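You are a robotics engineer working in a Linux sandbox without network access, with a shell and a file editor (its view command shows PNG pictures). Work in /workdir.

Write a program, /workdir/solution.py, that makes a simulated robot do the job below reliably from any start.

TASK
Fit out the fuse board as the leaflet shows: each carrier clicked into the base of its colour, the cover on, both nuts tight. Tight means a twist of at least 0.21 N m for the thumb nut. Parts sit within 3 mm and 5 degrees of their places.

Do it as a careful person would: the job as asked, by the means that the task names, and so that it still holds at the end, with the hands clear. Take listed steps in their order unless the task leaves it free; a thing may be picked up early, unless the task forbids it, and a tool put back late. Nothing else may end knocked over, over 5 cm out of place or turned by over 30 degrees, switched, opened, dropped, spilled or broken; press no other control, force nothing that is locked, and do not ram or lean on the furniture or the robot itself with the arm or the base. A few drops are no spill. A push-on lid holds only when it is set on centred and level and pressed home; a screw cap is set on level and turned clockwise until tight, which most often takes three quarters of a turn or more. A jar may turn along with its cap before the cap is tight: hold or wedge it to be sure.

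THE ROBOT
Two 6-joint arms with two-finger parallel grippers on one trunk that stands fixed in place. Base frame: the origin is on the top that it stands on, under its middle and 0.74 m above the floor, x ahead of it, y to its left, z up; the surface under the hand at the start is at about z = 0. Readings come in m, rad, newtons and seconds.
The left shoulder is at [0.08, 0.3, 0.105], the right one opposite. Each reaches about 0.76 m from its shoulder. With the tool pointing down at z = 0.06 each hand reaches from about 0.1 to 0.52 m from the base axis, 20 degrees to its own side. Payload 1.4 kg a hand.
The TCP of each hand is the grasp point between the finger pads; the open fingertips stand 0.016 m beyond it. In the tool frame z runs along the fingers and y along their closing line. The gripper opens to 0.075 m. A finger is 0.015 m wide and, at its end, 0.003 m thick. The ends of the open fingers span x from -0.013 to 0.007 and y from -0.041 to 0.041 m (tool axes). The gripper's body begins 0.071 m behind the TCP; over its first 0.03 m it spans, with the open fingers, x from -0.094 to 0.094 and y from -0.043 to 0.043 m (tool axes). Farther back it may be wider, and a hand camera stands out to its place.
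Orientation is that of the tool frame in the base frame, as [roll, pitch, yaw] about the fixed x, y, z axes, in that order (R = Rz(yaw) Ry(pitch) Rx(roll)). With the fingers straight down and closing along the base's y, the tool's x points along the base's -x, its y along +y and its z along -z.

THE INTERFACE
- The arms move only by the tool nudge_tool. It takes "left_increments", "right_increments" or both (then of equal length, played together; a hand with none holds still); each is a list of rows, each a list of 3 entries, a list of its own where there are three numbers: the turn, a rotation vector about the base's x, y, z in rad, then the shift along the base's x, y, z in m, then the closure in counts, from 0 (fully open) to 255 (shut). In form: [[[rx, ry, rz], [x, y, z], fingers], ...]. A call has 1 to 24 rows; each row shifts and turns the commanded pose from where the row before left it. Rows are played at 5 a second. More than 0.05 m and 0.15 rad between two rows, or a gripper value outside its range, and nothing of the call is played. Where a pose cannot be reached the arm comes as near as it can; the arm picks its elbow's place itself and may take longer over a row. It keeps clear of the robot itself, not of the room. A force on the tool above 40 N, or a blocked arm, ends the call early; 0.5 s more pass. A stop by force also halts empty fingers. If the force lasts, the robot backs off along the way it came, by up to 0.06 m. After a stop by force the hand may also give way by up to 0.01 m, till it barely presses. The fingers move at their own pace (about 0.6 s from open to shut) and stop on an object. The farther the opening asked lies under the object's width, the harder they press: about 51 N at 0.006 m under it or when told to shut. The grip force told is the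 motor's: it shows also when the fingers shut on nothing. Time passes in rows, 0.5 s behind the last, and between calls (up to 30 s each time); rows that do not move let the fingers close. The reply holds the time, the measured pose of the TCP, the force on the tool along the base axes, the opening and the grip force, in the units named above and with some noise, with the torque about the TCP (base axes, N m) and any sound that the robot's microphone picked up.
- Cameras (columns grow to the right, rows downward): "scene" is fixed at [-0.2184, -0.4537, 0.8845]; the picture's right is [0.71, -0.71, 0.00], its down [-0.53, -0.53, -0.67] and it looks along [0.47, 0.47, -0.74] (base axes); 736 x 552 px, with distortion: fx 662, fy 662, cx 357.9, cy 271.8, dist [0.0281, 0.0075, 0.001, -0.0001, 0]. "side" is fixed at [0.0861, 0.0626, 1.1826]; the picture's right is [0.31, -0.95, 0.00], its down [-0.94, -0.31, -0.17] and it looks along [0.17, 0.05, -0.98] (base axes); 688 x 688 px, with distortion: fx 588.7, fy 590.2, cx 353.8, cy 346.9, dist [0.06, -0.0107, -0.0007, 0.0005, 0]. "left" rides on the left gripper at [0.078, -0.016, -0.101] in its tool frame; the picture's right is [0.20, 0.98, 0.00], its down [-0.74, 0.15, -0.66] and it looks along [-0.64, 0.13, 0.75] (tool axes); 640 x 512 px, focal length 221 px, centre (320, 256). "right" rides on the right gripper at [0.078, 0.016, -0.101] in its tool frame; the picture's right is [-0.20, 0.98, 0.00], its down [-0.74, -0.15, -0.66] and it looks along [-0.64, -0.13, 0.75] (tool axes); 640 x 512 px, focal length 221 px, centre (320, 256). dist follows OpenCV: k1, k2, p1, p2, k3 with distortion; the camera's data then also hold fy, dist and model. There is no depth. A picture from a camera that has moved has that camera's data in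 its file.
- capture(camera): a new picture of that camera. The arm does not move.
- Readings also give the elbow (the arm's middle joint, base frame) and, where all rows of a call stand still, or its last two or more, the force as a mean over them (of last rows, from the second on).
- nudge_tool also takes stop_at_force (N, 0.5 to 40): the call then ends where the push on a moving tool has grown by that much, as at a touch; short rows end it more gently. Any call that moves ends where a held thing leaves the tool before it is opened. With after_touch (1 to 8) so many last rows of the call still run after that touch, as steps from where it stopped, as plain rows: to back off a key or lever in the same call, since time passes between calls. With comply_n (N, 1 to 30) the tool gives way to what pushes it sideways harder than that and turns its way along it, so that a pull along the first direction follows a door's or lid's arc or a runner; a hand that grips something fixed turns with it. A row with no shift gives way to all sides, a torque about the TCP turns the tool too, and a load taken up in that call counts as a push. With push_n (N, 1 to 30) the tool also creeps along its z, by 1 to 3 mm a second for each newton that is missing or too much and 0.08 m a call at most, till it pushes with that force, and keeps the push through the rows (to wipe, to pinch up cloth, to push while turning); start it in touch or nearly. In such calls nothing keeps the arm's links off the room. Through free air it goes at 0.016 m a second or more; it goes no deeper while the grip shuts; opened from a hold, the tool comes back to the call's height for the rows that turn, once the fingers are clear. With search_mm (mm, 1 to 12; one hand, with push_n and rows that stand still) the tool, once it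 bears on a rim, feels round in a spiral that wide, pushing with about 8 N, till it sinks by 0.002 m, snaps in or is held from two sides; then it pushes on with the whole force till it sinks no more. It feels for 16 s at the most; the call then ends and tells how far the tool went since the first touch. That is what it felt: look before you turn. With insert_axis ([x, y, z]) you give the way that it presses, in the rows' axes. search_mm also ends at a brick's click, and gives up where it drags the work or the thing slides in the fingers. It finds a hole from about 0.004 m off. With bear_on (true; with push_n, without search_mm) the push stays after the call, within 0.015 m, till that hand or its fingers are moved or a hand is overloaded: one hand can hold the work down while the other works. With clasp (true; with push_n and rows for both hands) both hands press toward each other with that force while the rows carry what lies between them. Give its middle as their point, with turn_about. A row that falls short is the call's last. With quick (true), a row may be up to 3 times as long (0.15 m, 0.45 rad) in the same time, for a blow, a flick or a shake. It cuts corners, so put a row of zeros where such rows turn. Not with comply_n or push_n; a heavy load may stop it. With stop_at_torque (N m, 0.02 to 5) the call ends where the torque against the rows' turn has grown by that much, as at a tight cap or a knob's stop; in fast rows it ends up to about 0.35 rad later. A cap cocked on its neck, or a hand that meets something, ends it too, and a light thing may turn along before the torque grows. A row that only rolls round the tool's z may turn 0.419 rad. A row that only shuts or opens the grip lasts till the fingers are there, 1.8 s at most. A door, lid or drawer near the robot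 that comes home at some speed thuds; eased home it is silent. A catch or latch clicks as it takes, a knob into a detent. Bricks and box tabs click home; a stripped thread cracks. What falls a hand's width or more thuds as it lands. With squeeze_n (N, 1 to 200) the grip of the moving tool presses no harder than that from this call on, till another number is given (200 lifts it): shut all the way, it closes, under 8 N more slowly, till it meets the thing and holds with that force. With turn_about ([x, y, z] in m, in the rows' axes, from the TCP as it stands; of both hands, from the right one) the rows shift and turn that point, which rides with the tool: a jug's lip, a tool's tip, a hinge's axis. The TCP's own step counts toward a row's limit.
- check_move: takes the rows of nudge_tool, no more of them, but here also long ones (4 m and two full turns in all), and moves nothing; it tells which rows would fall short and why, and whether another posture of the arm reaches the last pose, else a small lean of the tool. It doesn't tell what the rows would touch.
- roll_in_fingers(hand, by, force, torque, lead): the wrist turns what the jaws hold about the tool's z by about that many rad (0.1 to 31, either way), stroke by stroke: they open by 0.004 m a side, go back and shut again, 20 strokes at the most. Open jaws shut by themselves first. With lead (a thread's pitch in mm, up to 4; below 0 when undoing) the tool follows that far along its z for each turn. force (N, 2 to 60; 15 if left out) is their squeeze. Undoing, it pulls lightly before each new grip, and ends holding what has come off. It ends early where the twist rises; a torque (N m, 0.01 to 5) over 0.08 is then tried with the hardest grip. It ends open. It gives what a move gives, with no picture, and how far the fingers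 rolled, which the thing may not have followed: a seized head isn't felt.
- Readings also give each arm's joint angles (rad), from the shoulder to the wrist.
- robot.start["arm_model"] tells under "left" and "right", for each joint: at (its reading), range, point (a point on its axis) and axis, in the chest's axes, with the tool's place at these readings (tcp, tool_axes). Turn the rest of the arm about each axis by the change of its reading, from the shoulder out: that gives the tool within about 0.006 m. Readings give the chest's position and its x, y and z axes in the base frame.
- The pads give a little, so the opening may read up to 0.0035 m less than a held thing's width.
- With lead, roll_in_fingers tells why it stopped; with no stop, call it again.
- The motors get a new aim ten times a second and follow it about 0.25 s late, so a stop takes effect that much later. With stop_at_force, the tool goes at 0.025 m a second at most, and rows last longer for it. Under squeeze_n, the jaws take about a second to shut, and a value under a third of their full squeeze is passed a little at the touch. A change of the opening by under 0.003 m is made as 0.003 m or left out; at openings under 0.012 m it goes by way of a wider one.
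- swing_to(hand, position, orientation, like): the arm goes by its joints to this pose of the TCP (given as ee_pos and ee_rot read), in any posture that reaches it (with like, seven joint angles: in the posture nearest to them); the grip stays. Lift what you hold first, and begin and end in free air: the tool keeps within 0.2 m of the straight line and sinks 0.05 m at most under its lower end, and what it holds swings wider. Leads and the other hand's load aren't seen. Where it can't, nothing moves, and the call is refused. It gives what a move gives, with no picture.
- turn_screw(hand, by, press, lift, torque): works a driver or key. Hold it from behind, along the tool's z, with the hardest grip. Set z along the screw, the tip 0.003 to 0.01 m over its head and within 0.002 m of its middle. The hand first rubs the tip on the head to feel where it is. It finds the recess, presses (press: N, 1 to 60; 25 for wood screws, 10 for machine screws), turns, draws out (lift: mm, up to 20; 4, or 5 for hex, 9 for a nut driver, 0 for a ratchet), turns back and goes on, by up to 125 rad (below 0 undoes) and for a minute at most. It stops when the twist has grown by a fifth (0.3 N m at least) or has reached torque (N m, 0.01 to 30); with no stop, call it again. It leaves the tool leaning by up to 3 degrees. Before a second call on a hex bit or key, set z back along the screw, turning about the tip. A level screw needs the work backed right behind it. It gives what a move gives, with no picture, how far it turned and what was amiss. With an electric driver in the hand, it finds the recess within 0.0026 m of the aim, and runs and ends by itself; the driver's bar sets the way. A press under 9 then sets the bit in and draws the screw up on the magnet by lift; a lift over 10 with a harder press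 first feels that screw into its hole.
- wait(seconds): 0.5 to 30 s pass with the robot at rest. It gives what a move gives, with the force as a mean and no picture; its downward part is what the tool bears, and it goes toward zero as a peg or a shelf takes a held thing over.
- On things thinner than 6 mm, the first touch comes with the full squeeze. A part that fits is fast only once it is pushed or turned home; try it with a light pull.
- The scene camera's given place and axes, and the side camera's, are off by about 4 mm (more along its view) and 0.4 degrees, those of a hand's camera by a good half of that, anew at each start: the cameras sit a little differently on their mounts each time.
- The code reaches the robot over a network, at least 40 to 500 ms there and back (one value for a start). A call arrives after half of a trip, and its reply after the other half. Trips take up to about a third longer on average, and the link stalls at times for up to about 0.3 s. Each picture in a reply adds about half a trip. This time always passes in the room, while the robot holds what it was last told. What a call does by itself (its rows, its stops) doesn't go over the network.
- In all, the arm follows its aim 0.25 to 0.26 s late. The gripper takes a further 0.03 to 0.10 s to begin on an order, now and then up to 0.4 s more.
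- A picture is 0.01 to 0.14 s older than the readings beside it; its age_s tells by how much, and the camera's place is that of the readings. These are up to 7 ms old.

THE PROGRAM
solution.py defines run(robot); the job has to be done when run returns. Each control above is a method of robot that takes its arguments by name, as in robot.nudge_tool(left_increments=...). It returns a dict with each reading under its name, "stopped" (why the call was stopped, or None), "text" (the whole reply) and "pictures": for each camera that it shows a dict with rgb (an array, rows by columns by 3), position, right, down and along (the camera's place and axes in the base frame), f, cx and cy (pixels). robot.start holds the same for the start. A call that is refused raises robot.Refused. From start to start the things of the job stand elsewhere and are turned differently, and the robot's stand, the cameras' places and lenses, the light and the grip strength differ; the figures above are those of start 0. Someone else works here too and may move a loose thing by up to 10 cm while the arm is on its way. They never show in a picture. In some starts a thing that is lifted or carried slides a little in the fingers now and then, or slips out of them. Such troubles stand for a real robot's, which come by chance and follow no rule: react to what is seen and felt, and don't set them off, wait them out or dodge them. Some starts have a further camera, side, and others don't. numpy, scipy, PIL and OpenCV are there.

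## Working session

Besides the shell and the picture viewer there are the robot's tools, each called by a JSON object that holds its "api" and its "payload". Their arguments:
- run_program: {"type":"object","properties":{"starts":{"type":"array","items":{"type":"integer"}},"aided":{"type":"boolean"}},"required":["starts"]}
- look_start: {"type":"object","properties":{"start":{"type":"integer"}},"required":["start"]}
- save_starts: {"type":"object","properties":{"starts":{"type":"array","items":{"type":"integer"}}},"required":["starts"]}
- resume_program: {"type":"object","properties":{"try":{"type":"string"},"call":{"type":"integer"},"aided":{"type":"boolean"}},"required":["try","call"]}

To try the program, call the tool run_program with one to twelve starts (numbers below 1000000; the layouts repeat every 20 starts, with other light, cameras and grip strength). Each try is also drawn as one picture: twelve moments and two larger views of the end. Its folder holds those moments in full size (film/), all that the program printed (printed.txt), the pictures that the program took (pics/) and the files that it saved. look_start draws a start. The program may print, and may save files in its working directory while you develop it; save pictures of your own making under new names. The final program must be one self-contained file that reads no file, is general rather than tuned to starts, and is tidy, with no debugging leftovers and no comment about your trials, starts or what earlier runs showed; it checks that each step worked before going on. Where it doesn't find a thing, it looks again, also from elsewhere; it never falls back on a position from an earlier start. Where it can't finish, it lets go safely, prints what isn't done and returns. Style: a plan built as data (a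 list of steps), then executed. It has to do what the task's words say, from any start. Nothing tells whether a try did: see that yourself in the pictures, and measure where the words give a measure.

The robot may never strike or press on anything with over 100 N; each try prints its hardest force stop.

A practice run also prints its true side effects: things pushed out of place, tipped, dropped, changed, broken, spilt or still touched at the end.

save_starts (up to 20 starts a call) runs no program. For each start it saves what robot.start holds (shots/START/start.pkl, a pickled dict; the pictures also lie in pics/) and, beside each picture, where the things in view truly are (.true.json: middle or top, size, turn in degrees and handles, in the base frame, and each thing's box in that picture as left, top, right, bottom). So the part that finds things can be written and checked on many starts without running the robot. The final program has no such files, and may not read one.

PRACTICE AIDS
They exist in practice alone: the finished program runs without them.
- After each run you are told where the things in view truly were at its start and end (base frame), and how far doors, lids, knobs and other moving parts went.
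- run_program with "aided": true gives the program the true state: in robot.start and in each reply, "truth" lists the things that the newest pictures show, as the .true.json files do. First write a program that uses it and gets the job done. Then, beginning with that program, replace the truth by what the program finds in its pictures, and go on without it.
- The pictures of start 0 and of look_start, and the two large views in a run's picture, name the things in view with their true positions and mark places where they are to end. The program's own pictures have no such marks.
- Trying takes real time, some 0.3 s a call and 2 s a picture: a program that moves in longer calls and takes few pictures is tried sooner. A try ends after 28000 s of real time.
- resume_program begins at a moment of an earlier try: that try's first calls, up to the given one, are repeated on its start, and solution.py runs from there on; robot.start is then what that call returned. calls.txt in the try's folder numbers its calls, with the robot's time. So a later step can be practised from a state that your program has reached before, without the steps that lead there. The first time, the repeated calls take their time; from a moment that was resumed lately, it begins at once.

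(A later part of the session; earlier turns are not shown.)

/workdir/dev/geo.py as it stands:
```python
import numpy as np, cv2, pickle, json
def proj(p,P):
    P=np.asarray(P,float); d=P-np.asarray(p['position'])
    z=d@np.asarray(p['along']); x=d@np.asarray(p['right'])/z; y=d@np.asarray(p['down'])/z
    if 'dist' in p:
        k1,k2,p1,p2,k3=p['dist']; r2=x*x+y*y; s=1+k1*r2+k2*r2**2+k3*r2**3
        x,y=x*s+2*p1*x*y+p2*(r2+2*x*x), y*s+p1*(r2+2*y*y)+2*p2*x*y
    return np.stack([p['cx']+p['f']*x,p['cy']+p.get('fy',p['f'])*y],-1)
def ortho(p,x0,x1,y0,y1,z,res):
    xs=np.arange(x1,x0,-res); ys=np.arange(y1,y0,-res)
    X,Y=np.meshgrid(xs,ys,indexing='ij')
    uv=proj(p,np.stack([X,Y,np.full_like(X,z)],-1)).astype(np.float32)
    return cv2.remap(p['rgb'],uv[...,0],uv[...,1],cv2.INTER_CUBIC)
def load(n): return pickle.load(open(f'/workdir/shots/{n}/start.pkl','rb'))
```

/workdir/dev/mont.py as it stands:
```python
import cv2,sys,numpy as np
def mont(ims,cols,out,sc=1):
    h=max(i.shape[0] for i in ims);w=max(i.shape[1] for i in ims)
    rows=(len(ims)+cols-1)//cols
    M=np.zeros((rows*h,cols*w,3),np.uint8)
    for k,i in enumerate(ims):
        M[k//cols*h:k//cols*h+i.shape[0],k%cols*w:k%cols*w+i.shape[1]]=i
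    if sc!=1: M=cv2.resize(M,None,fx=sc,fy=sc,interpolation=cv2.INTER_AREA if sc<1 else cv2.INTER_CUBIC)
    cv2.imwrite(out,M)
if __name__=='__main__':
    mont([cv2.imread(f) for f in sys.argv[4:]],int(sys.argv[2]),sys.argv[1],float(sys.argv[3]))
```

View /workdir/dev/o0.png

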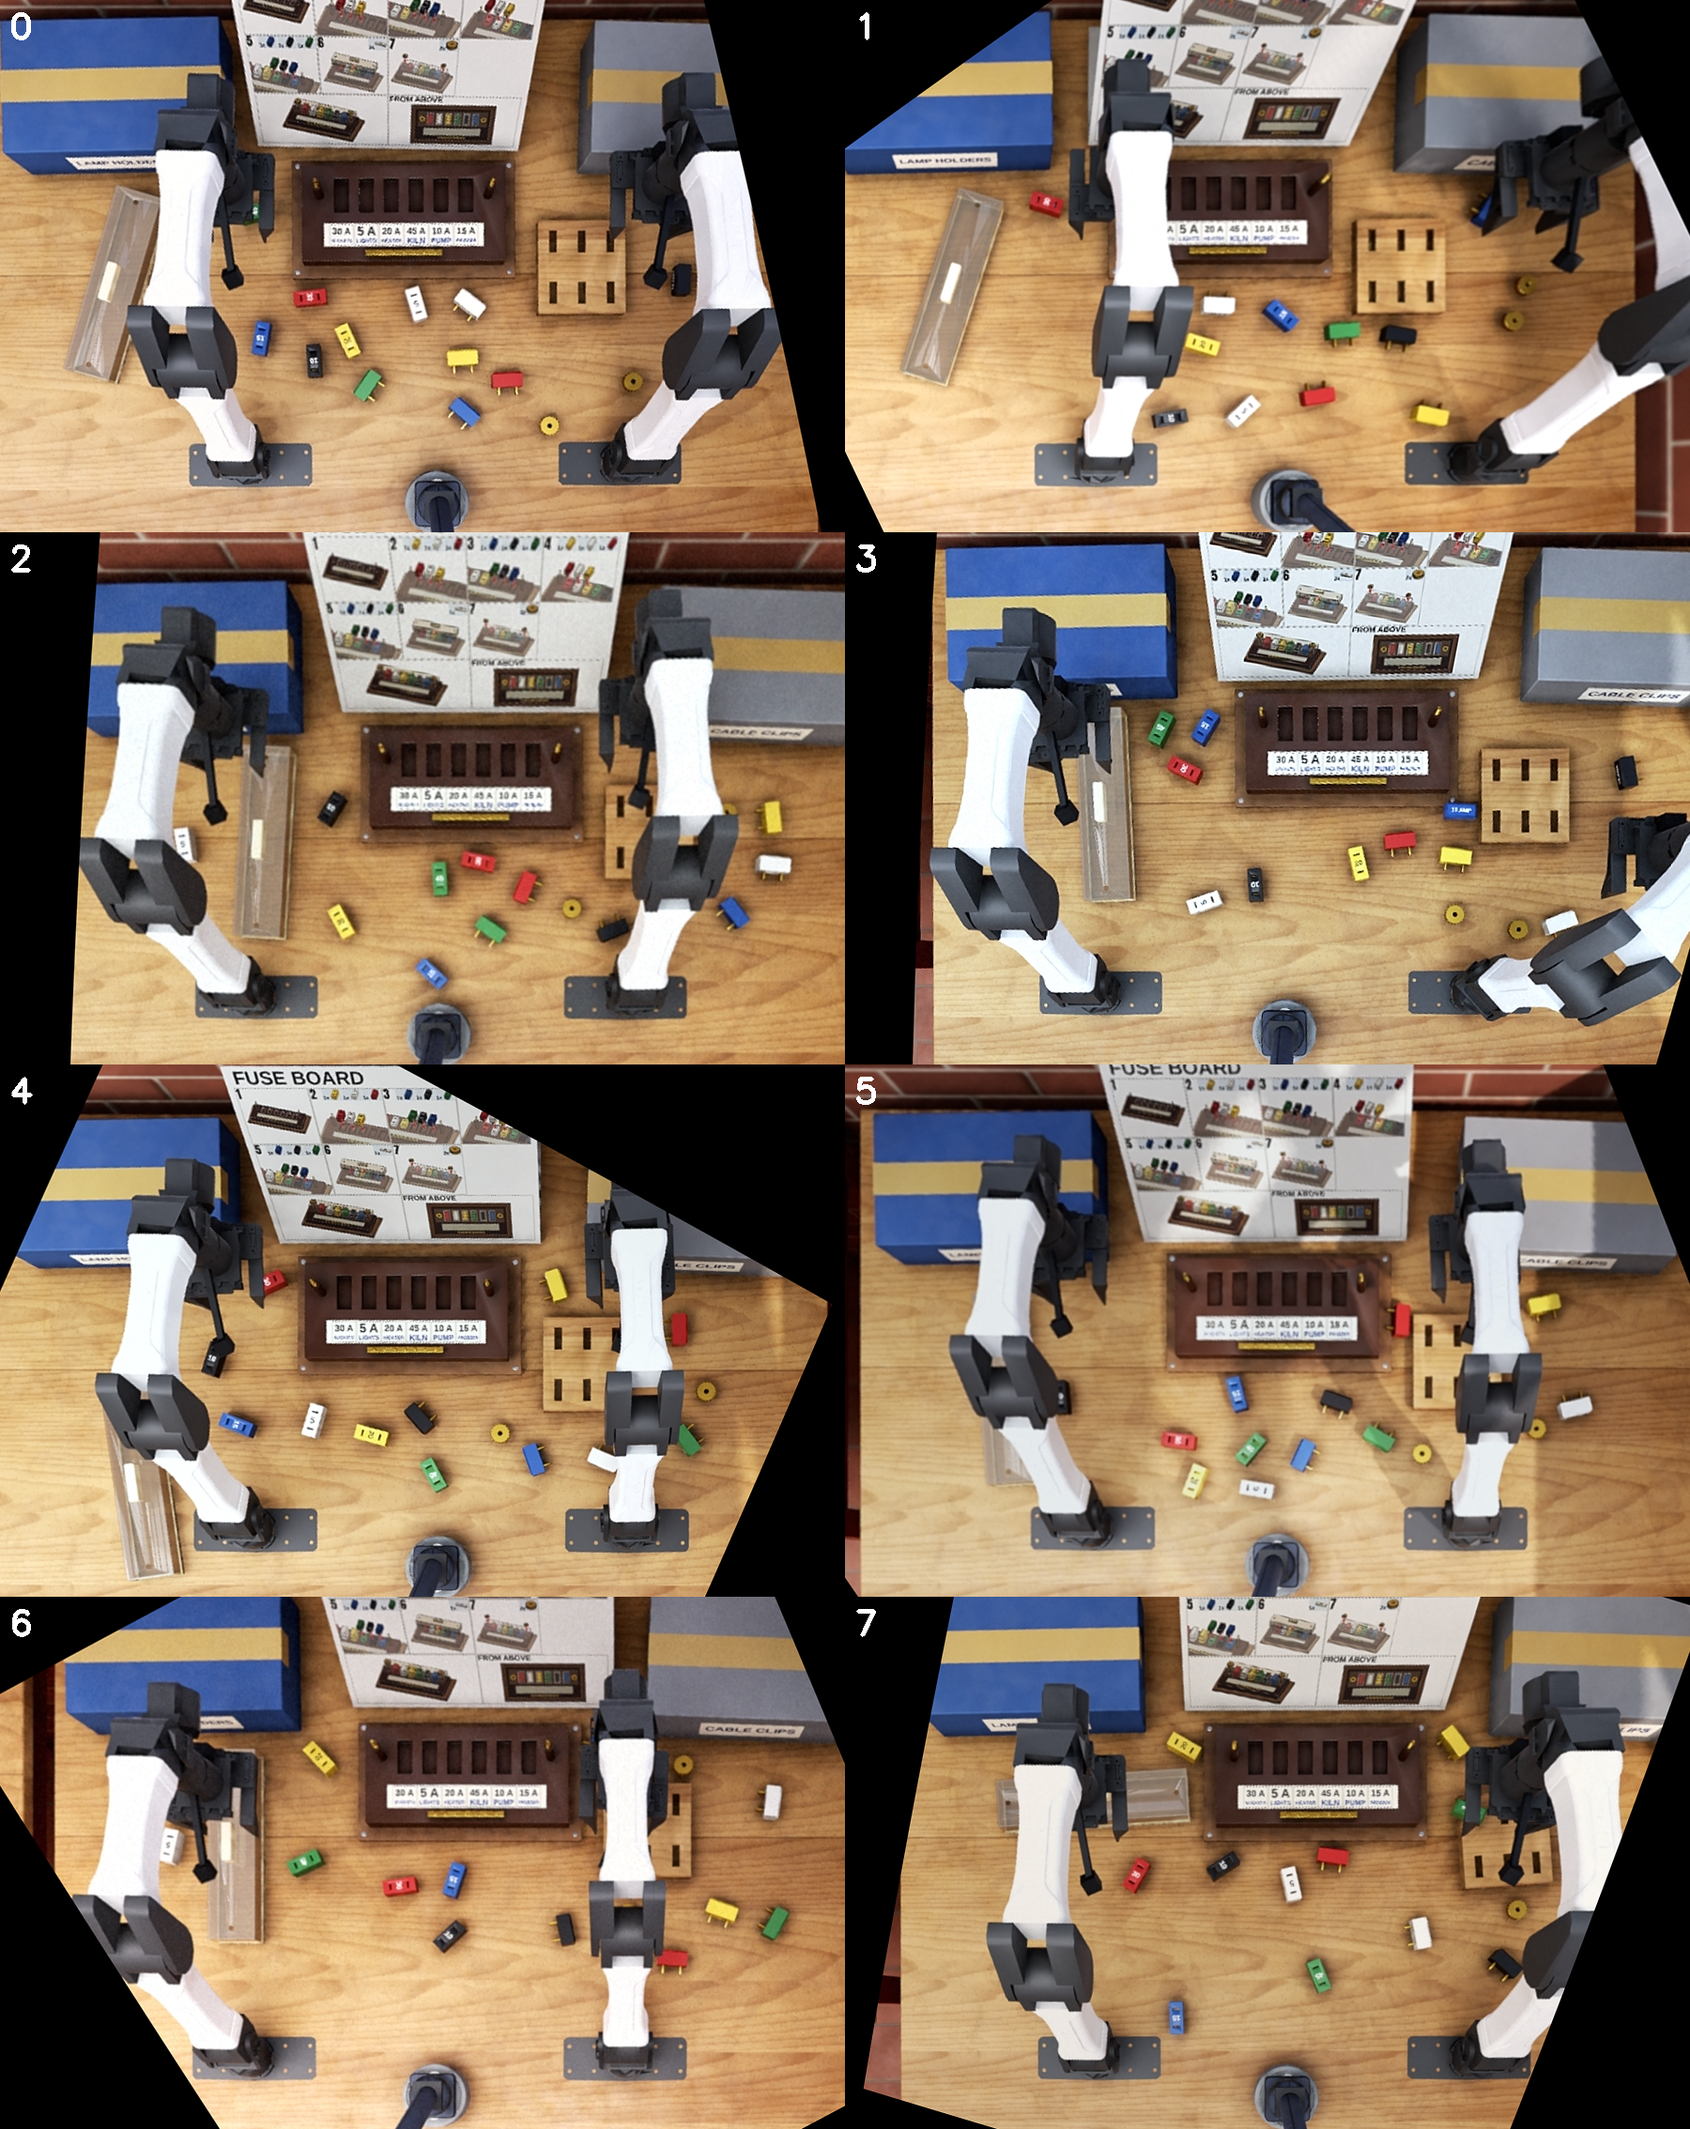

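View /workdir/dev/o1.png

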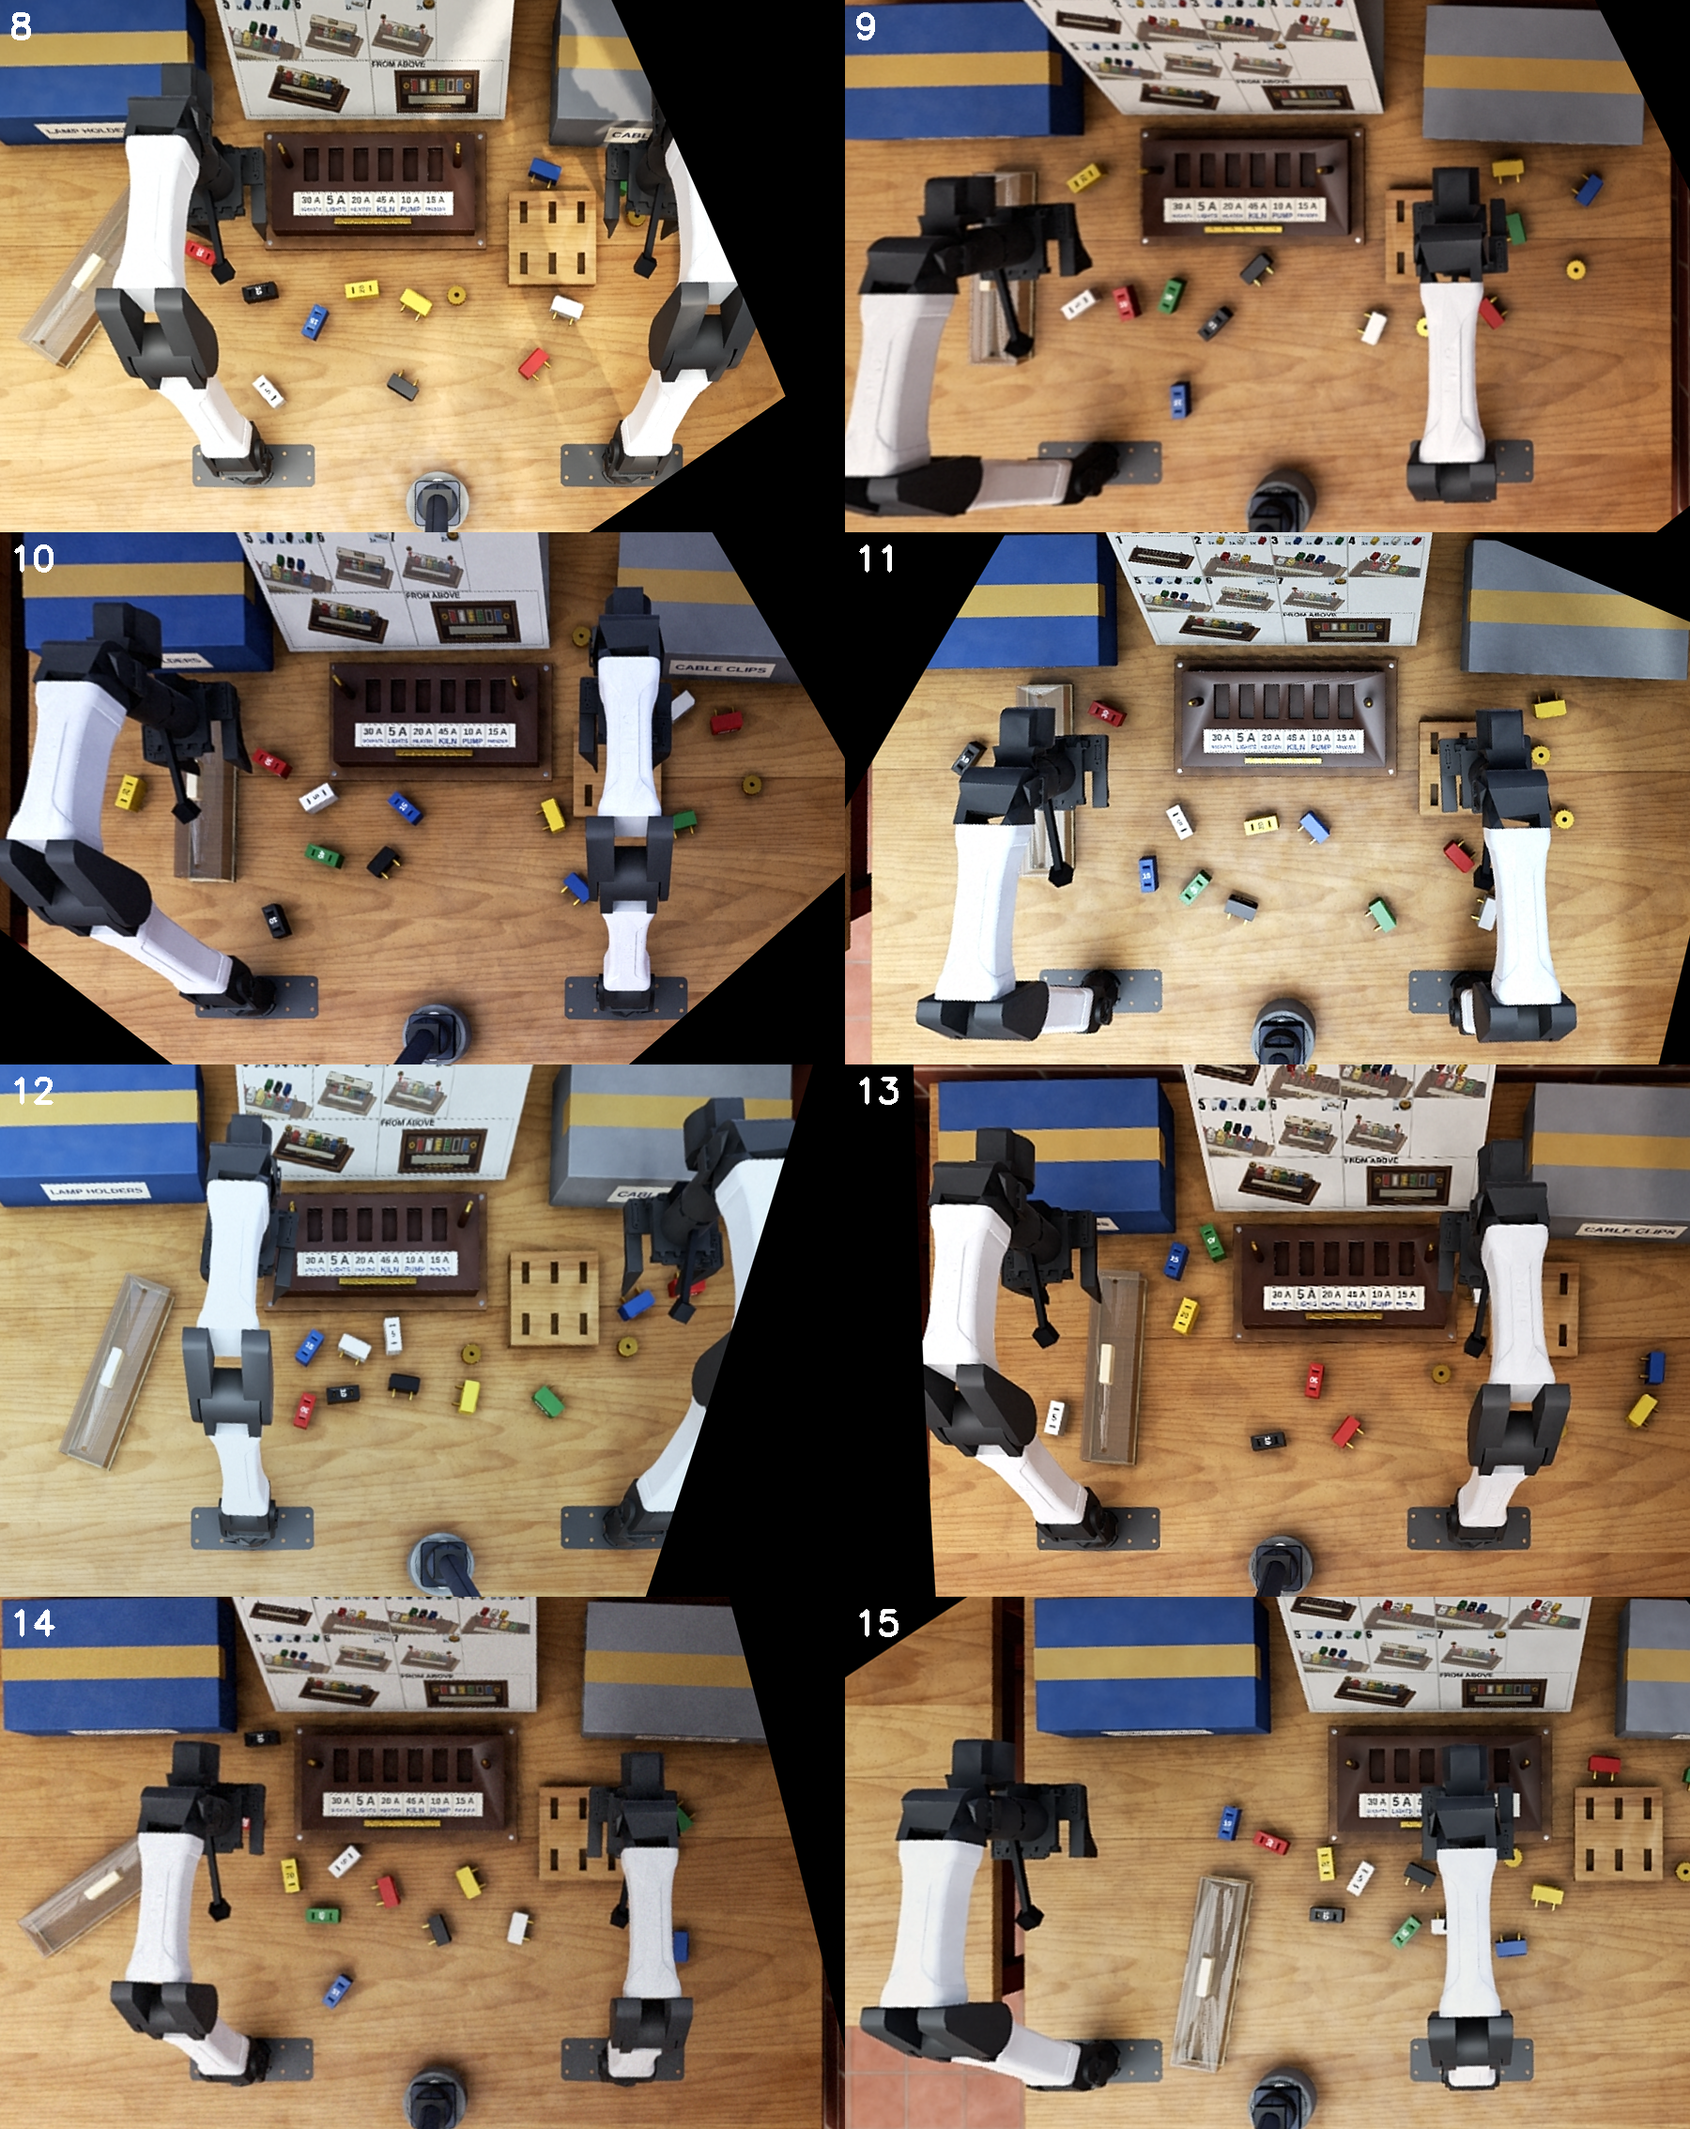

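```bash
cd /workdir; cat > dev/truth.py <<'E'
import json,glob
def truth(n):
    T={}
    for f in sorted(glob.glob(f'/workdir/shots/{n}/pics/*.true.json')):
        for t in json.load(open(f))['things']:
            T[(t['name'],tuple(t['centre']))]=t
    return sorted(T.values(),key=lambda t:t['name'])
if __name__=='__main__':
  for n in range(20):
    T=truth(n)
    print(n,len(T))
    for nm in ['fuse base','fuse carrier','thumb nut','fuse cover','carrier holder']:
        print('  ',nm[-6:],' '.join('(%d,%d,%d|%d%s)'%(*[round(c*1000) for c in t['centre']],t['yaw'],'' if t['tilt']==(90 if nm=='fuse carrier' else 0) else ' TILT%d'%t['tilt']) for t in T if t['name']==nm))
    o={t['name'] for t in T}-{'fuse base','fuse carrier','thumb nut','fuse cover','carrier holder'}
    if o: print(o)
E
python3 dev/truth.py
```

```text
0 16
   e base (328,200,12|-174) (317,31,12|106) (258,140,12|115) (465,286,12|13) (227,194,12|94) (263,279,12|80)
   arrier (189,-115,11|2) (313,-52,11|-38) (225,-43,11|3) (184,104,11|55) (354,-403,11|87) (139,-42,11|-41)
   mb nut (191,-318,8|20) (121,-183,8|101)
    cover (346,507,32|164)
   holder (375,-235,10|-90)
1 16
   e base (478,380,12|-18) (144,67,12|-137) (250,133,12|-17) (328,200,12|105) (133,183,12|-170) (297,5,12|-41)
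   arrier (173,-53,11|-171) (320,105,11|177) (142,-234,11|168) (266,-94,11|5) (259,-183,11|-9) (469,-323,11|-122)
   mb nut (288,-368,8|-29) (345,-389,8|-166)
    cover (340,530,32|162)
   holder (375,-185,10|-90)
2 16
   e base (277,-61,12|-12) (304,410,12|-81) (180,158,12|-61) (250,0,12|-86) (363,174,12|-121) (98,13,12|-43)
   arrier (234,-141,11|68) (268,-535,11|-5) (348,-527,11|-85) (164,-78,11|-35) (173,-276,11|-157) (193,-467,11|-53)
   mb nut (203,-211,8|-160) (357,-461,8|-178)
    cover (305,279,32|-3)
   holder (325,-335,10|-90)
3 16
   e base (419,160,12|153) (205,129,12|19) (267,-118,12|-77) (484,197,12|64) (233,47,12|94) (487,126,12|59)
   arrier (298,-185,11|6) (167,-444,11|20) (273,-273,11|-6) (321,-560,11|164) (414,-555,11|99) (348,-279,19|177 TILT0)
   mb nut (186,-273,8|150) (162,-375,8|-122)
    cover (358,285,32|3)
   holder (375,-385,10|-90)
4 16
   e base (455,275,12|-155) (234,202,12|-106) (211,109,12|165) (148,10,12|119) (333,362,12|-107) (227,324,12|159)
   arrier (381,-377,11|-89) (178,-264,11|157) (449,-180,11|-72) (208,-399,11|127) (243,29,11|132) (175,-156,11|110)
   mb nut (215,-96,8|108) (282,-426,8|174)
    cover (132,473,32|8)
   holder (325,-235,10|-90)
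5 16
   e base (198,159,12|173) (121,34,12|171) (134,133,12|69) (185,44,12|-130) (268,347,12|-85) (273,66,12|105)
   arrier (391,-190,15|-92 TILT105) (258,-472,11|-166) (411,-425,11|11) (208,-163,11|150) (256,-90,11|-19) (173,-45,11|65)
   mb nut (179,-229,8|24) (219,-411,8|-85)
    cover (277,429,32|-176)
   holder (325,-285,10|-90)
6 16
   e base (335,61,12|-172) (399,428,12|78) (539,189,12|133) (373,213,12|25) (255,-19,12|-137) (345,-26,12|72)
   arrier (214,-375,11|-4) (472,-530,11|-96) (292,-453,11|-19) (280,-535,11|-119) (265,-199,11|-79) (549,-247,14|-96 TILT101)
   mb nut (531,-394,8|89) (293,-305,8|-30)
    cover (395,320,32|0)
   holder (425,-335,10|-90)
7 16
   e base (354,238,12|-119) (339,-10,12|103) (559,160,12|-30) (192,-54,12|112) (368,99,12|-146) (125,174,12|92)
   arrier (378,-76,11|-7) (259,-213,11|-79) (563,-269,11|-53) (450,-289,26|-21 TILT0) (207,-351,11|-43) (527,-402,11|16)
   mb nut (368,-475,8|-77) (298,-373,8|-3)
    cover (470,304,32|-87)
   holder (410,-353,10|-86)
8 16
   e base (401,379,12|154) (178,271,12|-49) (342,121,12|8) (504,343,12|3) (339,285,12|-169) (290,197,12|64)
   arrier (220,-159,11|47) (308,-207,11|-20) (317,37,11|-32) (526,-300,11|-116) (191,53,11|148) (529,-172,11|-20)
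   mb nut (462,-322,8|-75) (334,-31,8|115)
    cover (360,542,32|-36)
   holder (425,-185,10|-90)
9 16
   e base (321,249,12|-73) (320,321,12|35) (520,312,12|35) (332,177,12|69) (287,108,12|47) (165,164,12|92)
   arrier (306,-336,11|127) (282,-141,11|-113) (528,-361,11|5) (436,-367,11|-76) (370,39,11|45) (501,-485,11|-125)
   mb nut (371,-468,8|114) (281,-228,8|138)
    cover (380,440,32|179)
   holder (425,-235,10|-90)
10 16
   e base (435,270,12|151) (379,194,12|30) (386,497,12|72) (287,185,12|161) (182,262,12|112) (363,55,12|-42)
   arrier (508,-458,11|-169) (532,-379,11|-140) (350,-177,11|-68) (338,-388,11|76) (274,87,11|48) (232,-219,11|-46)
   mb nut (641,-227,8|170) (403,-501,8|-157)
    cover (397,369,32|-1)
   holder (425,-285,10|-90)
11 16
   e base (512,286,12|-25) (339,167,12|118) (334,38,12|11) (232,144,12|-131) (438,509,12|-125) (254,219,12|-85)
   arrier (287,-284,11|134) (196,-322,11|-108) (527,-423,11|-171) (186,-152,11|-57) (194,72,11|-20) (326,-43,11|-47)
   mb nut (344,-448,8|120) (447,-410,8|-61)
    cover (408,381,32|1)
   holder (425,-285,10|-90)
12 16
   e base (247,214,12|72) (367,73,12|-84) (510,355,12|-137) (253,322,12|-51) (274,153,12|-174) (349,206,12|-124)
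   arrier (452,-399,11|-173) (344,137,11|-26) (269,-43,11|-101) (264,-181,11|133) (285,56,11|-10) (420,-315,11|-148)
   mb nut (338,-53,8|178) (349,-304,8|-166)
    cover (306,512,32|-21)
   holder (425,-185,10|-90)
13 16
   e base (297,-52,12|80) (237,361,12|-103) (400,154,12|-111) (518,111,12|112) (200,23,12|-171) (489,170,12|-108)
   arrier (211,-107,11|53) (444,-311,11|107) (246,-580,11|55) (259,-332,11|-15) (539,-329,11|-25) (317,-592,11|-93)
   mb nut (218,-441,8|-162) (308,-254,8|-78)
    cover (315,266,32|-4)
   holder (411,-403,10|-91)
14 16
   e base (443,304,12|165) (380,146,12|-136) (358,232,12|-81) (294,181,12|-2) (577,280,12|-175) (173,159,12|55)
   arrier (330,82,11|-73) (273,-137,11|76) (350,-57,11|116) (456,-391,11|131) (268,0,11|-69) (244,-385,11|-92)
   mb nut (394,-374,8|174) (530,-341,8|-54)
    cover (345,515,32|-54)
   holder (425,-235,10|-90)
15 16
   e base (412,20,12|-23) (355,-124,12|-121) (379,-69,12|96) (269,-195,12|50) (297,-69,12|177) (443,87,12|-103)
   arrier (530,-513,11|-6) (285,-260,11|-178) (323,-420,11|-11) (509,-666,11|-12) (355,-216,11|-26) (249,-363,11|-174)
   mb nut (365,-643,8|9) (388,-366,8|-26)
    cover (207,112,32|171)
   holder (425,-535,10|-90)
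16 16
   e base (378,-21,12|-82) (381,47,12|70) (319,301,12|96) (326,111,12|-43) (284,39,12|-77) (243,-80,12|-47)
   arrier (339,-97,11|166) (291,-169,11|173) (253,-265,11|27) (554,-283,11|32) (383,-436,11|94) (365,-212,11|-169)
   mb nut (455,-517,8|-70) (323,-454,8|162)
    cover (397,219,32|-3)
   holder (425,-335,10|-90)
17 16
   e base (498,114,12|68) (355,-3,12|102) (504,169,12|-67) (319,142,12|-105) (223,-31,12|82) (342,-137,12|-84)
   arrier (312,-206,11|-118) (186,-418,11|36) (207,-181,11|122) (287,-293,11|48) (320,-71,11|115) (547,-379,11|-30)
   mb nut (284,-588,8|50) (487,-577,8|7)
    cover (416,318,32|0)
   holder (425,-435,10|-90)
18 16
   e base (356,30,12|-99) (363,-58,12|69) (245,99,12|-149) (311,91,12|8) (410,234,12|-28) (249,179,12|-172)
   arrier (183,-218,11|-27) (276,-226,11|-37) (275,-505,11|137) (191,-125,11|-166) (477,-496,11|-55) (276,-55,11|70)
   mb nut (414,-423,8|-145) (230,-371,8|159)
    cover (381,400,32|175)
   holder (425,-285,10|-90)
19 16
   e base (401,92,12|157) (356,-249,12|-63) (282,26,12|-128) (550,80,12|14) (292,-130,12|90) (463,144,12|133)
   arrier (264,-248,11|102) (389,-555,11|-7) (530,-381,11|-156) (511,-564,11|-19) (452,-678,11|20) (259,-391,11|106)
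   mb nut (374,-192,8|-78) (199,-518,8|21)
    cover (278,319,32|38)
   holder (425,-435,10|-90)
```

```bash
cd /workdir
cd dev; cat > kin0.py <<'E'
from geo import *
from scipy.spatial.transform import Rotation as Rot
np.set_printoptions(precision=4,suppress=True,linewidth=150)
# bring every start's model to the same reference angles and compare
ref=np.array([0,0,0,0,0,np.pi/2,0.])
for side in ['left','right']:
  out=[]
  for n in range(20):
    m=load(n)['arm_model'][side]
    pts=np.array(m['point']); ax=np.array(m['axis']); tcp=np.array(m['tcp']); Rt=np.array(m['tool_axes'])
    Rt=Rt.T
    for j in range(7):
        if j==2: continue
        R=Rot.from_rotvec(ax[j]/np.linalg.norm(ax[j])*(ref[j]-m['at'][j])).as_matrix()
        p=pts[j].copy()
        pts[j+1:]=(pts[j+1:]-p)@R.T+p; ax[j+1:]=ax[j+1:]@R.T; tcp=R@(tcp-p)+p; Rt=R@Rt
    out.append(np.r_[pts.ravel(),ax.ravel(),tcp,Rt.ravel()])
  o=np.array(out); print(side); print(o.mean(0).reshape(-1,3)); print(o.std(0).max())
for n in range(20):
    s=load(n); print(n,s['chest position'],s['chest axes'],s['right_ee_pos'],s['left_joint angles'], s['left_contact_force'])
    for side in ['left','right']:
        R=Rot.from_euler('xyz',s[side+'_ee_rot']).as_matrix(); p=s['pictures'][side]
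        if n<4: print('   ',R.T@(p['position']-s[side+'_ee_pos']),R.T@p['right'],R.T@p['down'],R.T@p['along'])
E
python3 kin0.py
```

```text
left
[[ 0.06    0.3    -0.0409]
 [ 0.08    0.3     0.    ]
 [ 0.08    0.3     0.    ]
 [ 0.08    0.3     0.264 ]
 [ 0.02    0.3     0.509 ]
 [-0.0195  0.3     0.5831]
 [ 0.02    0.3     0.6184]
 [ 0.      0.     -1.    ]
 [ 0.      1.      0.    ]
 [ 0.      0.      0.    ]
 [ 0.      1.      0.    ]
 [ 0.      1.     -0.    ]
 [-1.      0.      0.    ]
 [-0.      0.     -1.    ]
 [ 0.064   0.3     0.7494]
 [ 1.      0.      0.    ]
 [-0.      1.     -0.    ]
 [-0.      0.      1.    ]]
0.00010308175999860967
right
[[ 0.06   -0.3    -0.0409]
 [ 0.08   -0.3     0.    ]
 [ 0.08   -0.3     0.    ]
 [ 0.08   -0.3     0.264 ]
 [ 0.02   -0.3     0.509 ]
 [-0.0195 -0.3     0.583 ]
 [ 0.02   -0.3     0.6183]
 [ 0.      0.      1.    ]
 [ 0.      1.      0.    ]
 [ 0.      0.      0.    ]
 [ 0.      1.     -0.    ]
 [ 0.      1.      0.    ]
 [ 1.      0.     -0.    ]
 [-0.     -0.      1.    ]
 [ 0.064  -0.3     0.7493]
 [ 1.      0.     -0.    ]
 [ 0.      1.     -0.    ]
 [-0.      0.      1.    ]]
0.00010205958500201934
0 [-0.0002, 0.0001, 0.1052] [[1.0, 0.0, 0.0], [0.0, 1.0, 0.0], [0.0, 0.0, 1.0]] [0.396, -0.2951, 0.1243] [0.007, 0.438, 0.0, 1.316, 1.396, 1.559, 0.012] [0.9, -0.5, 0.5]
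    [ 0.0779 -0.016  -0.0998] [ 0.2025  0.9792 -0.0009] [-0.7389  0.1522 -0.6564] [-0.6427  0.1336  0.7544]
    [ 0.0795  0.0163 -0.1002] [-0.2026  0.9793  0.0002] [-0.7399 -0.153  -0.6551] [-0.6415 -0.1329  0.7555]
1 [0.0002, 0.0, 0.105] [[1.0, 0.0, 0.0], [0.0, 1.0, 0.0], [0.0, 0.0, 1.0]] [0.398, -0.2953, 0.1211] [0.009, 0.438, 0.0, 1.328, 1.393, 1.559, 0.01] [-0.7, -0.1, -0.8]
    [ 0.0778 -0.016  -0.1001] [0.2036 0.979  0.0004] [-0.7381  0.1538 -0.6569] [-0.6432  0.1334  0.7539]
    [ 0.0789  0.0171 -0.1   ] [-0.2012  0.9796  0.0002] [-0.739  -0.1517 -0.6563] [-0.6428 -0.1322  0.7545]
2 [0.0, 0.0003, 0.1051] [[1.0, 0.0, 0.0], [0.0, 1.0, 0.0], [0.0, 0.0, 1.0]] [0.3989, -0.295, 0.1201] [0.009, 0.438, 0.0, 1.319, 1.41, 1.566, 0.014] [0.6, 0.0, 0.1]
    [ 0.0778 -0.0161 -0.1001] [ 0.2025  0.9793 -0.0003] [-0.7395  0.1526 -0.6556] [-0.6419  0.1329  0.7551]
    [ 0.0792  0.0165 -0.1004] [-0.2038  0.979   0.0012] [-0.7401 -0.1533 -0.6548] [-0.6409 -0.1344  0.7558]
3 [-0.0, 0.0001, 0.1051] [[1.0, 0.0, 0.0], [0.0, 1.0, 0.0], [0.0, 0.0, 1.0]] [0.2035, -0.5185, 0.1193] [0.009, 0.438, 0.0, 1.314, 1.417, 1.56, 0.01] [0.4, 0.0, 0.2]
    [ 0.0779 -0.0157 -0.0998] [ 0.2041  0.979  -0.0012] [-0.7385  0.153  -0.6566] [-0.6426  0.1348  0.7542]
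    [ 0.0792  0.0152 -0.1001] [-0.2027  0.9792 -0.0005] [-0.7391 -0.1533 -0.6558] [-0.6423 -0.1325  0.7549]
4 [-0.0001, 0.0, 0.105] [[1.0, 0.0, 0.0], [0.0, 1.0, 0.0], [0.0, 0.0, 1.0]] [0.3967, -0.2951, 0.1228] [0.009, 0.438, 0.0, 1.321, 1.396, 1.562, 0.012] [-1.4, -0.3, 0.8]
5 [-0.0001, 0.0001, 0.105] [[1.0, 0.0, 0.0], [0.0, 1.0, 0.0], [0.0, 0.0, 1.0]] [0.3983, -0.2944, 0.1209] [0.01, 0.435, 0.0, 1.37, 1.339, 1.56, 0.012] [0.4, 0.3, -0.3]
6 [-0.0001, -0.0, 0.1051] [[1.0, 0.0, 0.0], [0.0, 1.0, 0.0], [0.0, 0.0, 1.0]] [0.3989, -0.2942, 0.1198] [0.007, 0.438, 0.0, 1.333, 1.382, 1.56, 0.01] [0.2, 0.0, -0.5]
7 [0.0002, 0.0001, 0.105] [[1.0, 0.0, 0.0], [0.0, 1.0, 0.0], [0.0, 0.0, 1.0]] [0.3979, -0.2945, 0.1209] [0.009, 0.438, 0.0, 1.323, 1.415, 1.562, 0.012] [0.0, -0.9, 0.4]
8 [-0.0001, 0.0, 0.1049] [[1.0, 0.0, 0.0], [0.0, 1.0, 0.0], [0.0, 0.0, 1.0]] [0.3983, -0.2951, 0.1208] [0.009, 0.438, 0.0, 1.328, 1.389, 1.56, 0.009] [0.0, -0.8, 0.3]
9 [-0.0002, -0.0, 0.1051] [[1.0, 0.0, 0.0], [0.0, 1.0, 0.0], [0.0, 0.0, 1.0]] [0.3981, -0.2951, 0.1211] [0.009, 0.438, 0.0, 1.328, 1.389, 1.557, 0.009] [0.2, -0.7, -0.3]
10 [0.0, 0.0001, 0.1052] [[1.0, 0.0, 0.0], [0.0, 1.0, 0.0], [0.0, 0.0, 1.0]] [0.3984, -0.2944, 0.1207] [0.009, 0.438, 0.0, 1.312, 1.414, 1.559, 0.01] [0.3, 0.4, -0.1]
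11 [0.0, 0.0001, 0.1052] [[1.0, 0.0, 0.0], [0.0, 1.0, 0.0], [0.0, 0.0, 1.0]] [0.3977, -0.2953, 0.1207] [0.009, 0.438, 0.0, 1.33, 1.384, 1.56, 0.012] [-0.5, -0.1, -0.8]
12 [-0.0, -0.0001, 0.105] [[1.0, 0.0, 0.0], [0.0, 1.0, 0.0], [0.0, 0.0, 1.0]] [0.4003, -0.2946, 0.12] [0.009, 0.436, 0.0, 1.351, 1.363, 1.574, 0.014] [0.1, -0.2, -0.1]
13 [0.0001, -0.0001, 0.105] [[1.0, 0.0, 0.0], [0.0, 1.0, 0.0], [0.0, 0.0, 1.0]] [0.3984, -0.2948, 0.127] [0.009, 0.442, 0.0, 1.283, 1.424, 1.559, 0.012] [-0.4, 0.5, 0.4]
14 [0.0, -0.0, 0.105] [[1.0, 0.0, 0.0], [0.0, 1.0, 0.0], [0.0, 0.0, 1.0]] [0.3952, -0.2946, 0.1238] [0.009, 0.438, 0.0, 1.314, 1.393, 1.562, 0.01] [-0.5, -0.6, -0.4]
15 [-0.0, 0.0, 0.1049] [[1.0, 0.0, 0.0], [0.0, 1.0, 0.0], [0.0, 0.0, 1.0]] [0.3979, -0.2955, 0.1223] [0.009, 0.438, 0.0, 1.312, 1.396, 1.56, 0.009] [-0.3, -0.3, 0.1]
16 [-0.0002, 0.0003, 0.105] [[1.0, 0.0, 0.0], [0.0, 1.0, 0.0], [0.0, 0.0, 1.0]] [0.3988, -0.2948, 0.1207] [0.009, 0.436, 0.0, 1.328, 1.386, 1.559, 0.01] [0.5, 0.8, 0.4]
17 [0.0, -0.0, 0.105] [[1.0, 0.0, 0.0], [0.0, 1.0, 0.0], [0.0, 0.0, 1.0]] [0.398, -0.295, 0.1207] [0.009, 0.436, 0.0, 1.33, 1.375, 1.559, 0.012] [0.9, -0.1, -1.1]
18 [-0.0001, -0.0001, 0.105] [[1.0, 0.0, 0.0], [0.0, 1.0, 0.0], [0.0, 0.0, 1.0]] [0.4003, -0.2953, 0.1198] [0.009, 0.438, 0.0, 1.316, 1.408, 1.56, 0.01] [-0.4, 0.1, 0.7]
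19 [0.0, -0.0001, 0.105] [[1.0, 0.0, 0.0], [0.0, 1.0, 0.0], [0.0, 0.0, 1.0]] [0.398, -0.2951, 0.1209] [0.009, 0.436, 0.0, 1.328, 1.382, 1.559, 0.01] [0.1, 0.3, 0.4]
```

```bash
cd /workdir; cat > dev/kin.py <<'E'
import numpy as np
from scipy.spatial.transform import Rotation as Rot
def rot(v): return Rot.from_rotvec(v).as_matrix()
def rotvec(R): return Rot.from_matrix(R).as_rotvec()
def rx(a): c,s=np.cos(a),np.sin(a); return np.array([[1,0,0],[0,c,-s],[0,s,c]])
def ry(a): c,s=np.cos(a),np.sin(a); return np.array([[c,0,s],[0,1,0],[-s,0,c]])
def rz(a): c,s=np.cos(a),np.sin(a); return np.array([[c,-s,0],[s,c,0],[0,0,1]])
SIDE={'left':1,'right':-1}
LO=np.array([-2.58,-1.535,0.035,-1.535,-1.535,-2.059]); HI=np.array([2.58,2.059,3.054,1.535,1.535,2.059])
def to_q(hand,a):
    s=-SIDE[hand]; return np.array([s*a[0],a[1],a[3],a[4],s*(a[5]-np.pi/2),s*a[6]])
def from_q(hand,q):
    s=-SIDE[hand]; return [s*q[0],q[1],0.0,q[2],q[3],s*q[4]+np.pi/2,s*q[5]]
def frames(hand,q):
    p=np.array([0.06,0.3*SIDE[hand],0.105]); R=rz(q[0]); out=[(p,R)]
    for step,turn in (((0.02,0,0),ry(q[1])),((0,0,0.264),ry(q[2])),((-0.06,0,0.245),ry(q[3])),((0,0,0.074),rx(q[4])),((0,0,0),rz(q[5])),((0.044,0,0.1663),np.eye(3))):
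        p=p+R@step; R=R@turn; out.append((p,R))
    return out
def fk(hand,q): return frames(hand,q)[-1]
def ik(hand,p,R):
    w=p-R@(0.044,0,0.1663)-(0.06,0.3*SIDE[hand],0.105)
    q1=np.arctan2(w[1],w[0]); M=rz(-q1)@R
    q5=np.arcsin(np.clip(-M[1,2],-1,1)); phi=np.arctan2(M[0,2],M[2,2])%(2*np.pi); q6=np.arctan2(M[1,0],M[1,1])
    a=np.hypot(w[0],w[1])-0.02-0.074*np.sin(phi); b=w[2]-0.074*np.cos(phi)
    l1,l2,off=0.264,np.hypot(.06,.245),np.arctan2(.06,.245)
    c=(a*a+b*b-l1*l1-l2*l2)/(2*l1*l2)
    if abs(c)>1: return None
    e=np.arccos(c); q2=np.arctan2(a,b)-np.arctan2(l2*np.sin(e),l1+l2*np.cos(e)); q3=e+off
    return np.array([q1,q2,q3,phi-q2-q3,q5,q6])
def margin(q): return -9 if q is None else min((q-LO).min(),(HI-q).min())
DOWN=np.diag([-1.,1,-1])
E
cd dev; python3 -c "
from kin import *; from geo import *
np.set_printoptions(precision=4,suppress=True,linewidth=150)
for n in (0,3):
  s=load(n)
  for h in SIDE:
    q=to_q(h,s[h+'_joint angles']); p,R=fk(h,q); print(p,s[h+'_ee_pos'],Rot.from_matrix(R).as_euler('xyz'),s[h+'_ee_rot'],ik(h,p,R)-q)
print('radial r from arm axis vs z; q4 for tool down')
for z in (0.01,0.05,0.1,0.15,0.2,0.25):
    print(z,' '.join('%5.2f'%(margin(ik('right',np.array([0.06+r,-0.3,z]),DOWN))) for r in np.arange(0.05,0.56,0.05)))
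print('tilted out 20deg')
for z in (0.01,0.05,0.1,0.15,0.2,0.25,0.3):
    print(z,' '.join('%5.2f'%(margin(ik('right',np.array([0.06+r,-0.3,z]),ry(-0.35)@DOWN))) for r in np.arange(0.05,0.66,0.05)))
"
```

```text
[0.3978 0.2951 0.1185] [0.3978, 0.2952, 0.1187] [-3.1299 -0.0085 -3.1366] [-3.129, -0.009, -3.137] [-0. -0.  0. -0.  0. -0.]
[ 0.3959 -0.2951  0.1238] [0.396, -0.2951, 0.1243] [ 3.1331 -0.0305  3.1406] [3.133, -0.028, 3.138] [ 0. -0.  0. -0.  0.  0.]
[0.3932 0.2948 0.12  ] [0.393, 0.2947, 0.12] [-3.1311 -0.0275 -3.1406] [-3.131, -0.028, -3.14] [-0. -0.  0. -0. -0. -0.]
[ 0.2033 -0.5183  0.1188] [0.2035, -0.5185, 0.1193] [ 3.1316 -0.0089  3.1366] [3.133, -0.007, 3.136] [ 0. -0.  0.  0. -0.  0.]
radial r from arm axis vs z; q4 for tool down
0.01  0.31  0.43  0.58  0.69  0.67  0.62  0.53  0.41  0.20 -9.00 -9.00
0.05  0.24  0.40  0.48  0.52  0.51  0.47  0.39  0.26  0.00 -9.00 -9.00
0.1  0.05  0.19  0.27  0.31  0.31  0.28  0.20  0.06 -9.00 -9.00 -9.00
0.15 -0.12 -0.00  0.08  0.11  0.12  0.08 -0.01 -0.24 -9.00 -9.00 -9.00
0.2 -0.28 -0.18 -0.12 -0.08 -0.09 -0.14 -0.29 -9.00 -9.00 -9.00 -9.00
0.25 -0.45 -0.37 -0.31 -0.30 -0.32 -0.44 -9.00 -9.00 -9.00 -9.00 -9.00
tilted out 20deg
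0.01  0.24  0.26  0.35  0.47  0.63  0.82  1.01  0.95  0.85  0.71  0.42 -9.00 -9.00
0.05  0.19  0.42  0.49  0.60  0.75  0.87  0.85  0.80  0.71  0.56 -9.00 -9.00 -9.00
0.1  0.08  0.28  0.45  0.56  0.64  0.67  0.66  0.61  0.51  0.33 -9.00 -9.00 -9.00
0.15 -0.04  0.13  0.27  0.37  0.44  0.47  0.46  0.41  0.29 -9.00 -9.00 -9.00 -9.00
0.2 -0.16 -0.02  0.10  0.19  0.24  0.27  0.25  0.17 -0.06 -9.00 -9.00 -9.00 -9.00
0.25 -0.30 -0.17 -0.07 -0.00  0.04  0.05  0.00 -0.19 -9.00 -9.00 -9.00 -9.00 -9.00
0.3 -0.46 -0.35 -0.27 -0.21 -0.20 -0.23 -9.00 -9.00 -9.00 -9.00 -9.00 -9.00 -9.00
```

```bash
cd /workdir; cat > dev/xhead.py <<'E'
import pickle, time
LOG=[]
class X:
    def __init__(s,robot):
        s.r=robot; s.last=robot.start; s.grip={'left':0,'right':0}
        s.cmd={h:s.pose(h) for h in SIDE}
    def pose(s,h): return np.array(s.last[h+'_ee_pos']),Rot.from_euler('xyz',s.last[h+'_ee_rot']).as_matrix()
    def call(s,name,**k):
        t=time.time(); r=getattr(s.r,name)(**k)
        if 'left_ee_pos' in r: s.last=r
        LOG.append((name,k,r,dict(s.cmd))); s.dt=time.time()-t
        return r
    def show(s,h,tag=''):
        p,R=s.pose(h); cp,cR=s.cmd[h]; r=s.last
        print(tag,h,'t',r['t'],'p',np.round(p,4),'err mm',np.round((p-cp)*1e3,1),'deg',np.round(np.degrees(rotvec(R@cR.T)),1),'F',r[h+'_contact_force'],'T',r[h+'_ft_torque'],'w',r[h+'_width'],r[h+'_gripper_force'],r['stopped'],list(r['pictures']),'%.1fs'%s.dt)
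    def go(s,h,p,R,step=0.03,turn=0.12,hold=0,**k):
        p=np.array(p,float); cp,cR=s.cmd[h]; d=p-cp; w=rotvec(R@cR.T)
        n=int(max(1,np.ceil(np.linalg.norm(d)/step),np.ceil(np.linalg.norm(w)/turn)))
        rows=[[list(w/n),list(d/n),s.grip[h]]]*n+[[[0,0,0],[0,0,0],s.grip[h]]]*hold
        s.cmd[h]=(p,R)
        for i in range(0,len(rows),24): r=s.call('nudge_tool',**{h+'_increments':rows[i:i+24]},**k)
        s.show(h); return r
    def swing(s,h,p,R):
        s.cmd[h]=(np.array(p,float),R)
        r=s.call('swing_to',hand=h,position=list(map(float,p)),orientation=list(Rot.from_matrix(R).as_euler('xyz'))); s.show(h,'swing'); return r
    def fingers(s,h,c,**k):
        s.grip[h]=c; r=s.call('nudge_tool',**{h+'_increments':[[[0,0,0],[0,0,0],c]]},**k); s.show(h,'grip'); return r
    def cap(s,c):
        r=s.call('capture',camera=c); return r
def tool(yaw,pitch,roll=0): return rz(np.radians(yaw))@ry(-np.radians(pitch))@rx(np.radians(roll))@DOWN
def run(robot):
    x=X(robot)
    try: body(x)
    finally: pickle.dump(LOG,open('log.pkl','wb'))
E
cat > dev/e1.py <<'E'
def body(x):
    r=x.fingers('right',0); print(r['text']); print(r.keys())
    x.fingers('right',0); x.fingers('right',0)
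    r=x.cap('right'); print(r['text'],r.keys(),x.dt)
    x.go('right',(0.40,-0.1,0.16),tool(20,15)); x.cap('right')
    x.go('right',(0.46,-0.02,0.12),tool(0,25)); x.cap('right')
    x.go('right',(0.46,-0.02,0.085),tool(0,25)); x.cap('right'); x.cap('scene')
    x.fingers('right',255); x.cap('right'); x.fingers('right',0)
    x.go('right',(0.40,-0.02,0.14),tool(0,25)); x.cap('right')
    x.go('right',(0.30,-0.05,0.06),tool(0,10)); x.cap('right')
    x.go('right',(0.24,-0.08,0.06),tool(0,10)); x.cap('right')
    x.go('right',(0.24,-0.08,0.06),tool(60,10)); x.cap('right')
    x.go('right',(0.38,-0.235,0.07),tool(0,10)); x.cap('right')
    x.go('right',(0.19,-0.318,0.06),tool(0,10)); x.cap('right')
    x.go('right',(0.30,-0.25,0.14),tool(0,10))
    x.go('left',(0.35,0.45,0.14),tool(45,15)); x.cap('left')
    x.go('left',(0.35,0.49,0.11),tool(70,25)); x.cap('left')
    x.go('left',(0.40,0.25,0.15),tool(0,20))
    x.go('left',(0.46,0.12,0.11),tool(0,25)); x.cap('left')
    x.go('left',(0.40,0.06,0.22),tool(-10,70)); x.cap('left')
    x.go('left',(0.30,0.0,0.20),tool(-80,70)); x.cap('left'); x.cap('scene')
    x.go('right',(0.30,-0.25,0.14),tool(70,10)); x.cap('left'); x.cap('right')
    x.go('right',(0.30,-0.25,0.14),tool(-70,10)); x.cap('left')
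E
cat dev/kin.py dev/xhead.py dev/e1.py > solution.py
```

```text
(no output)
```

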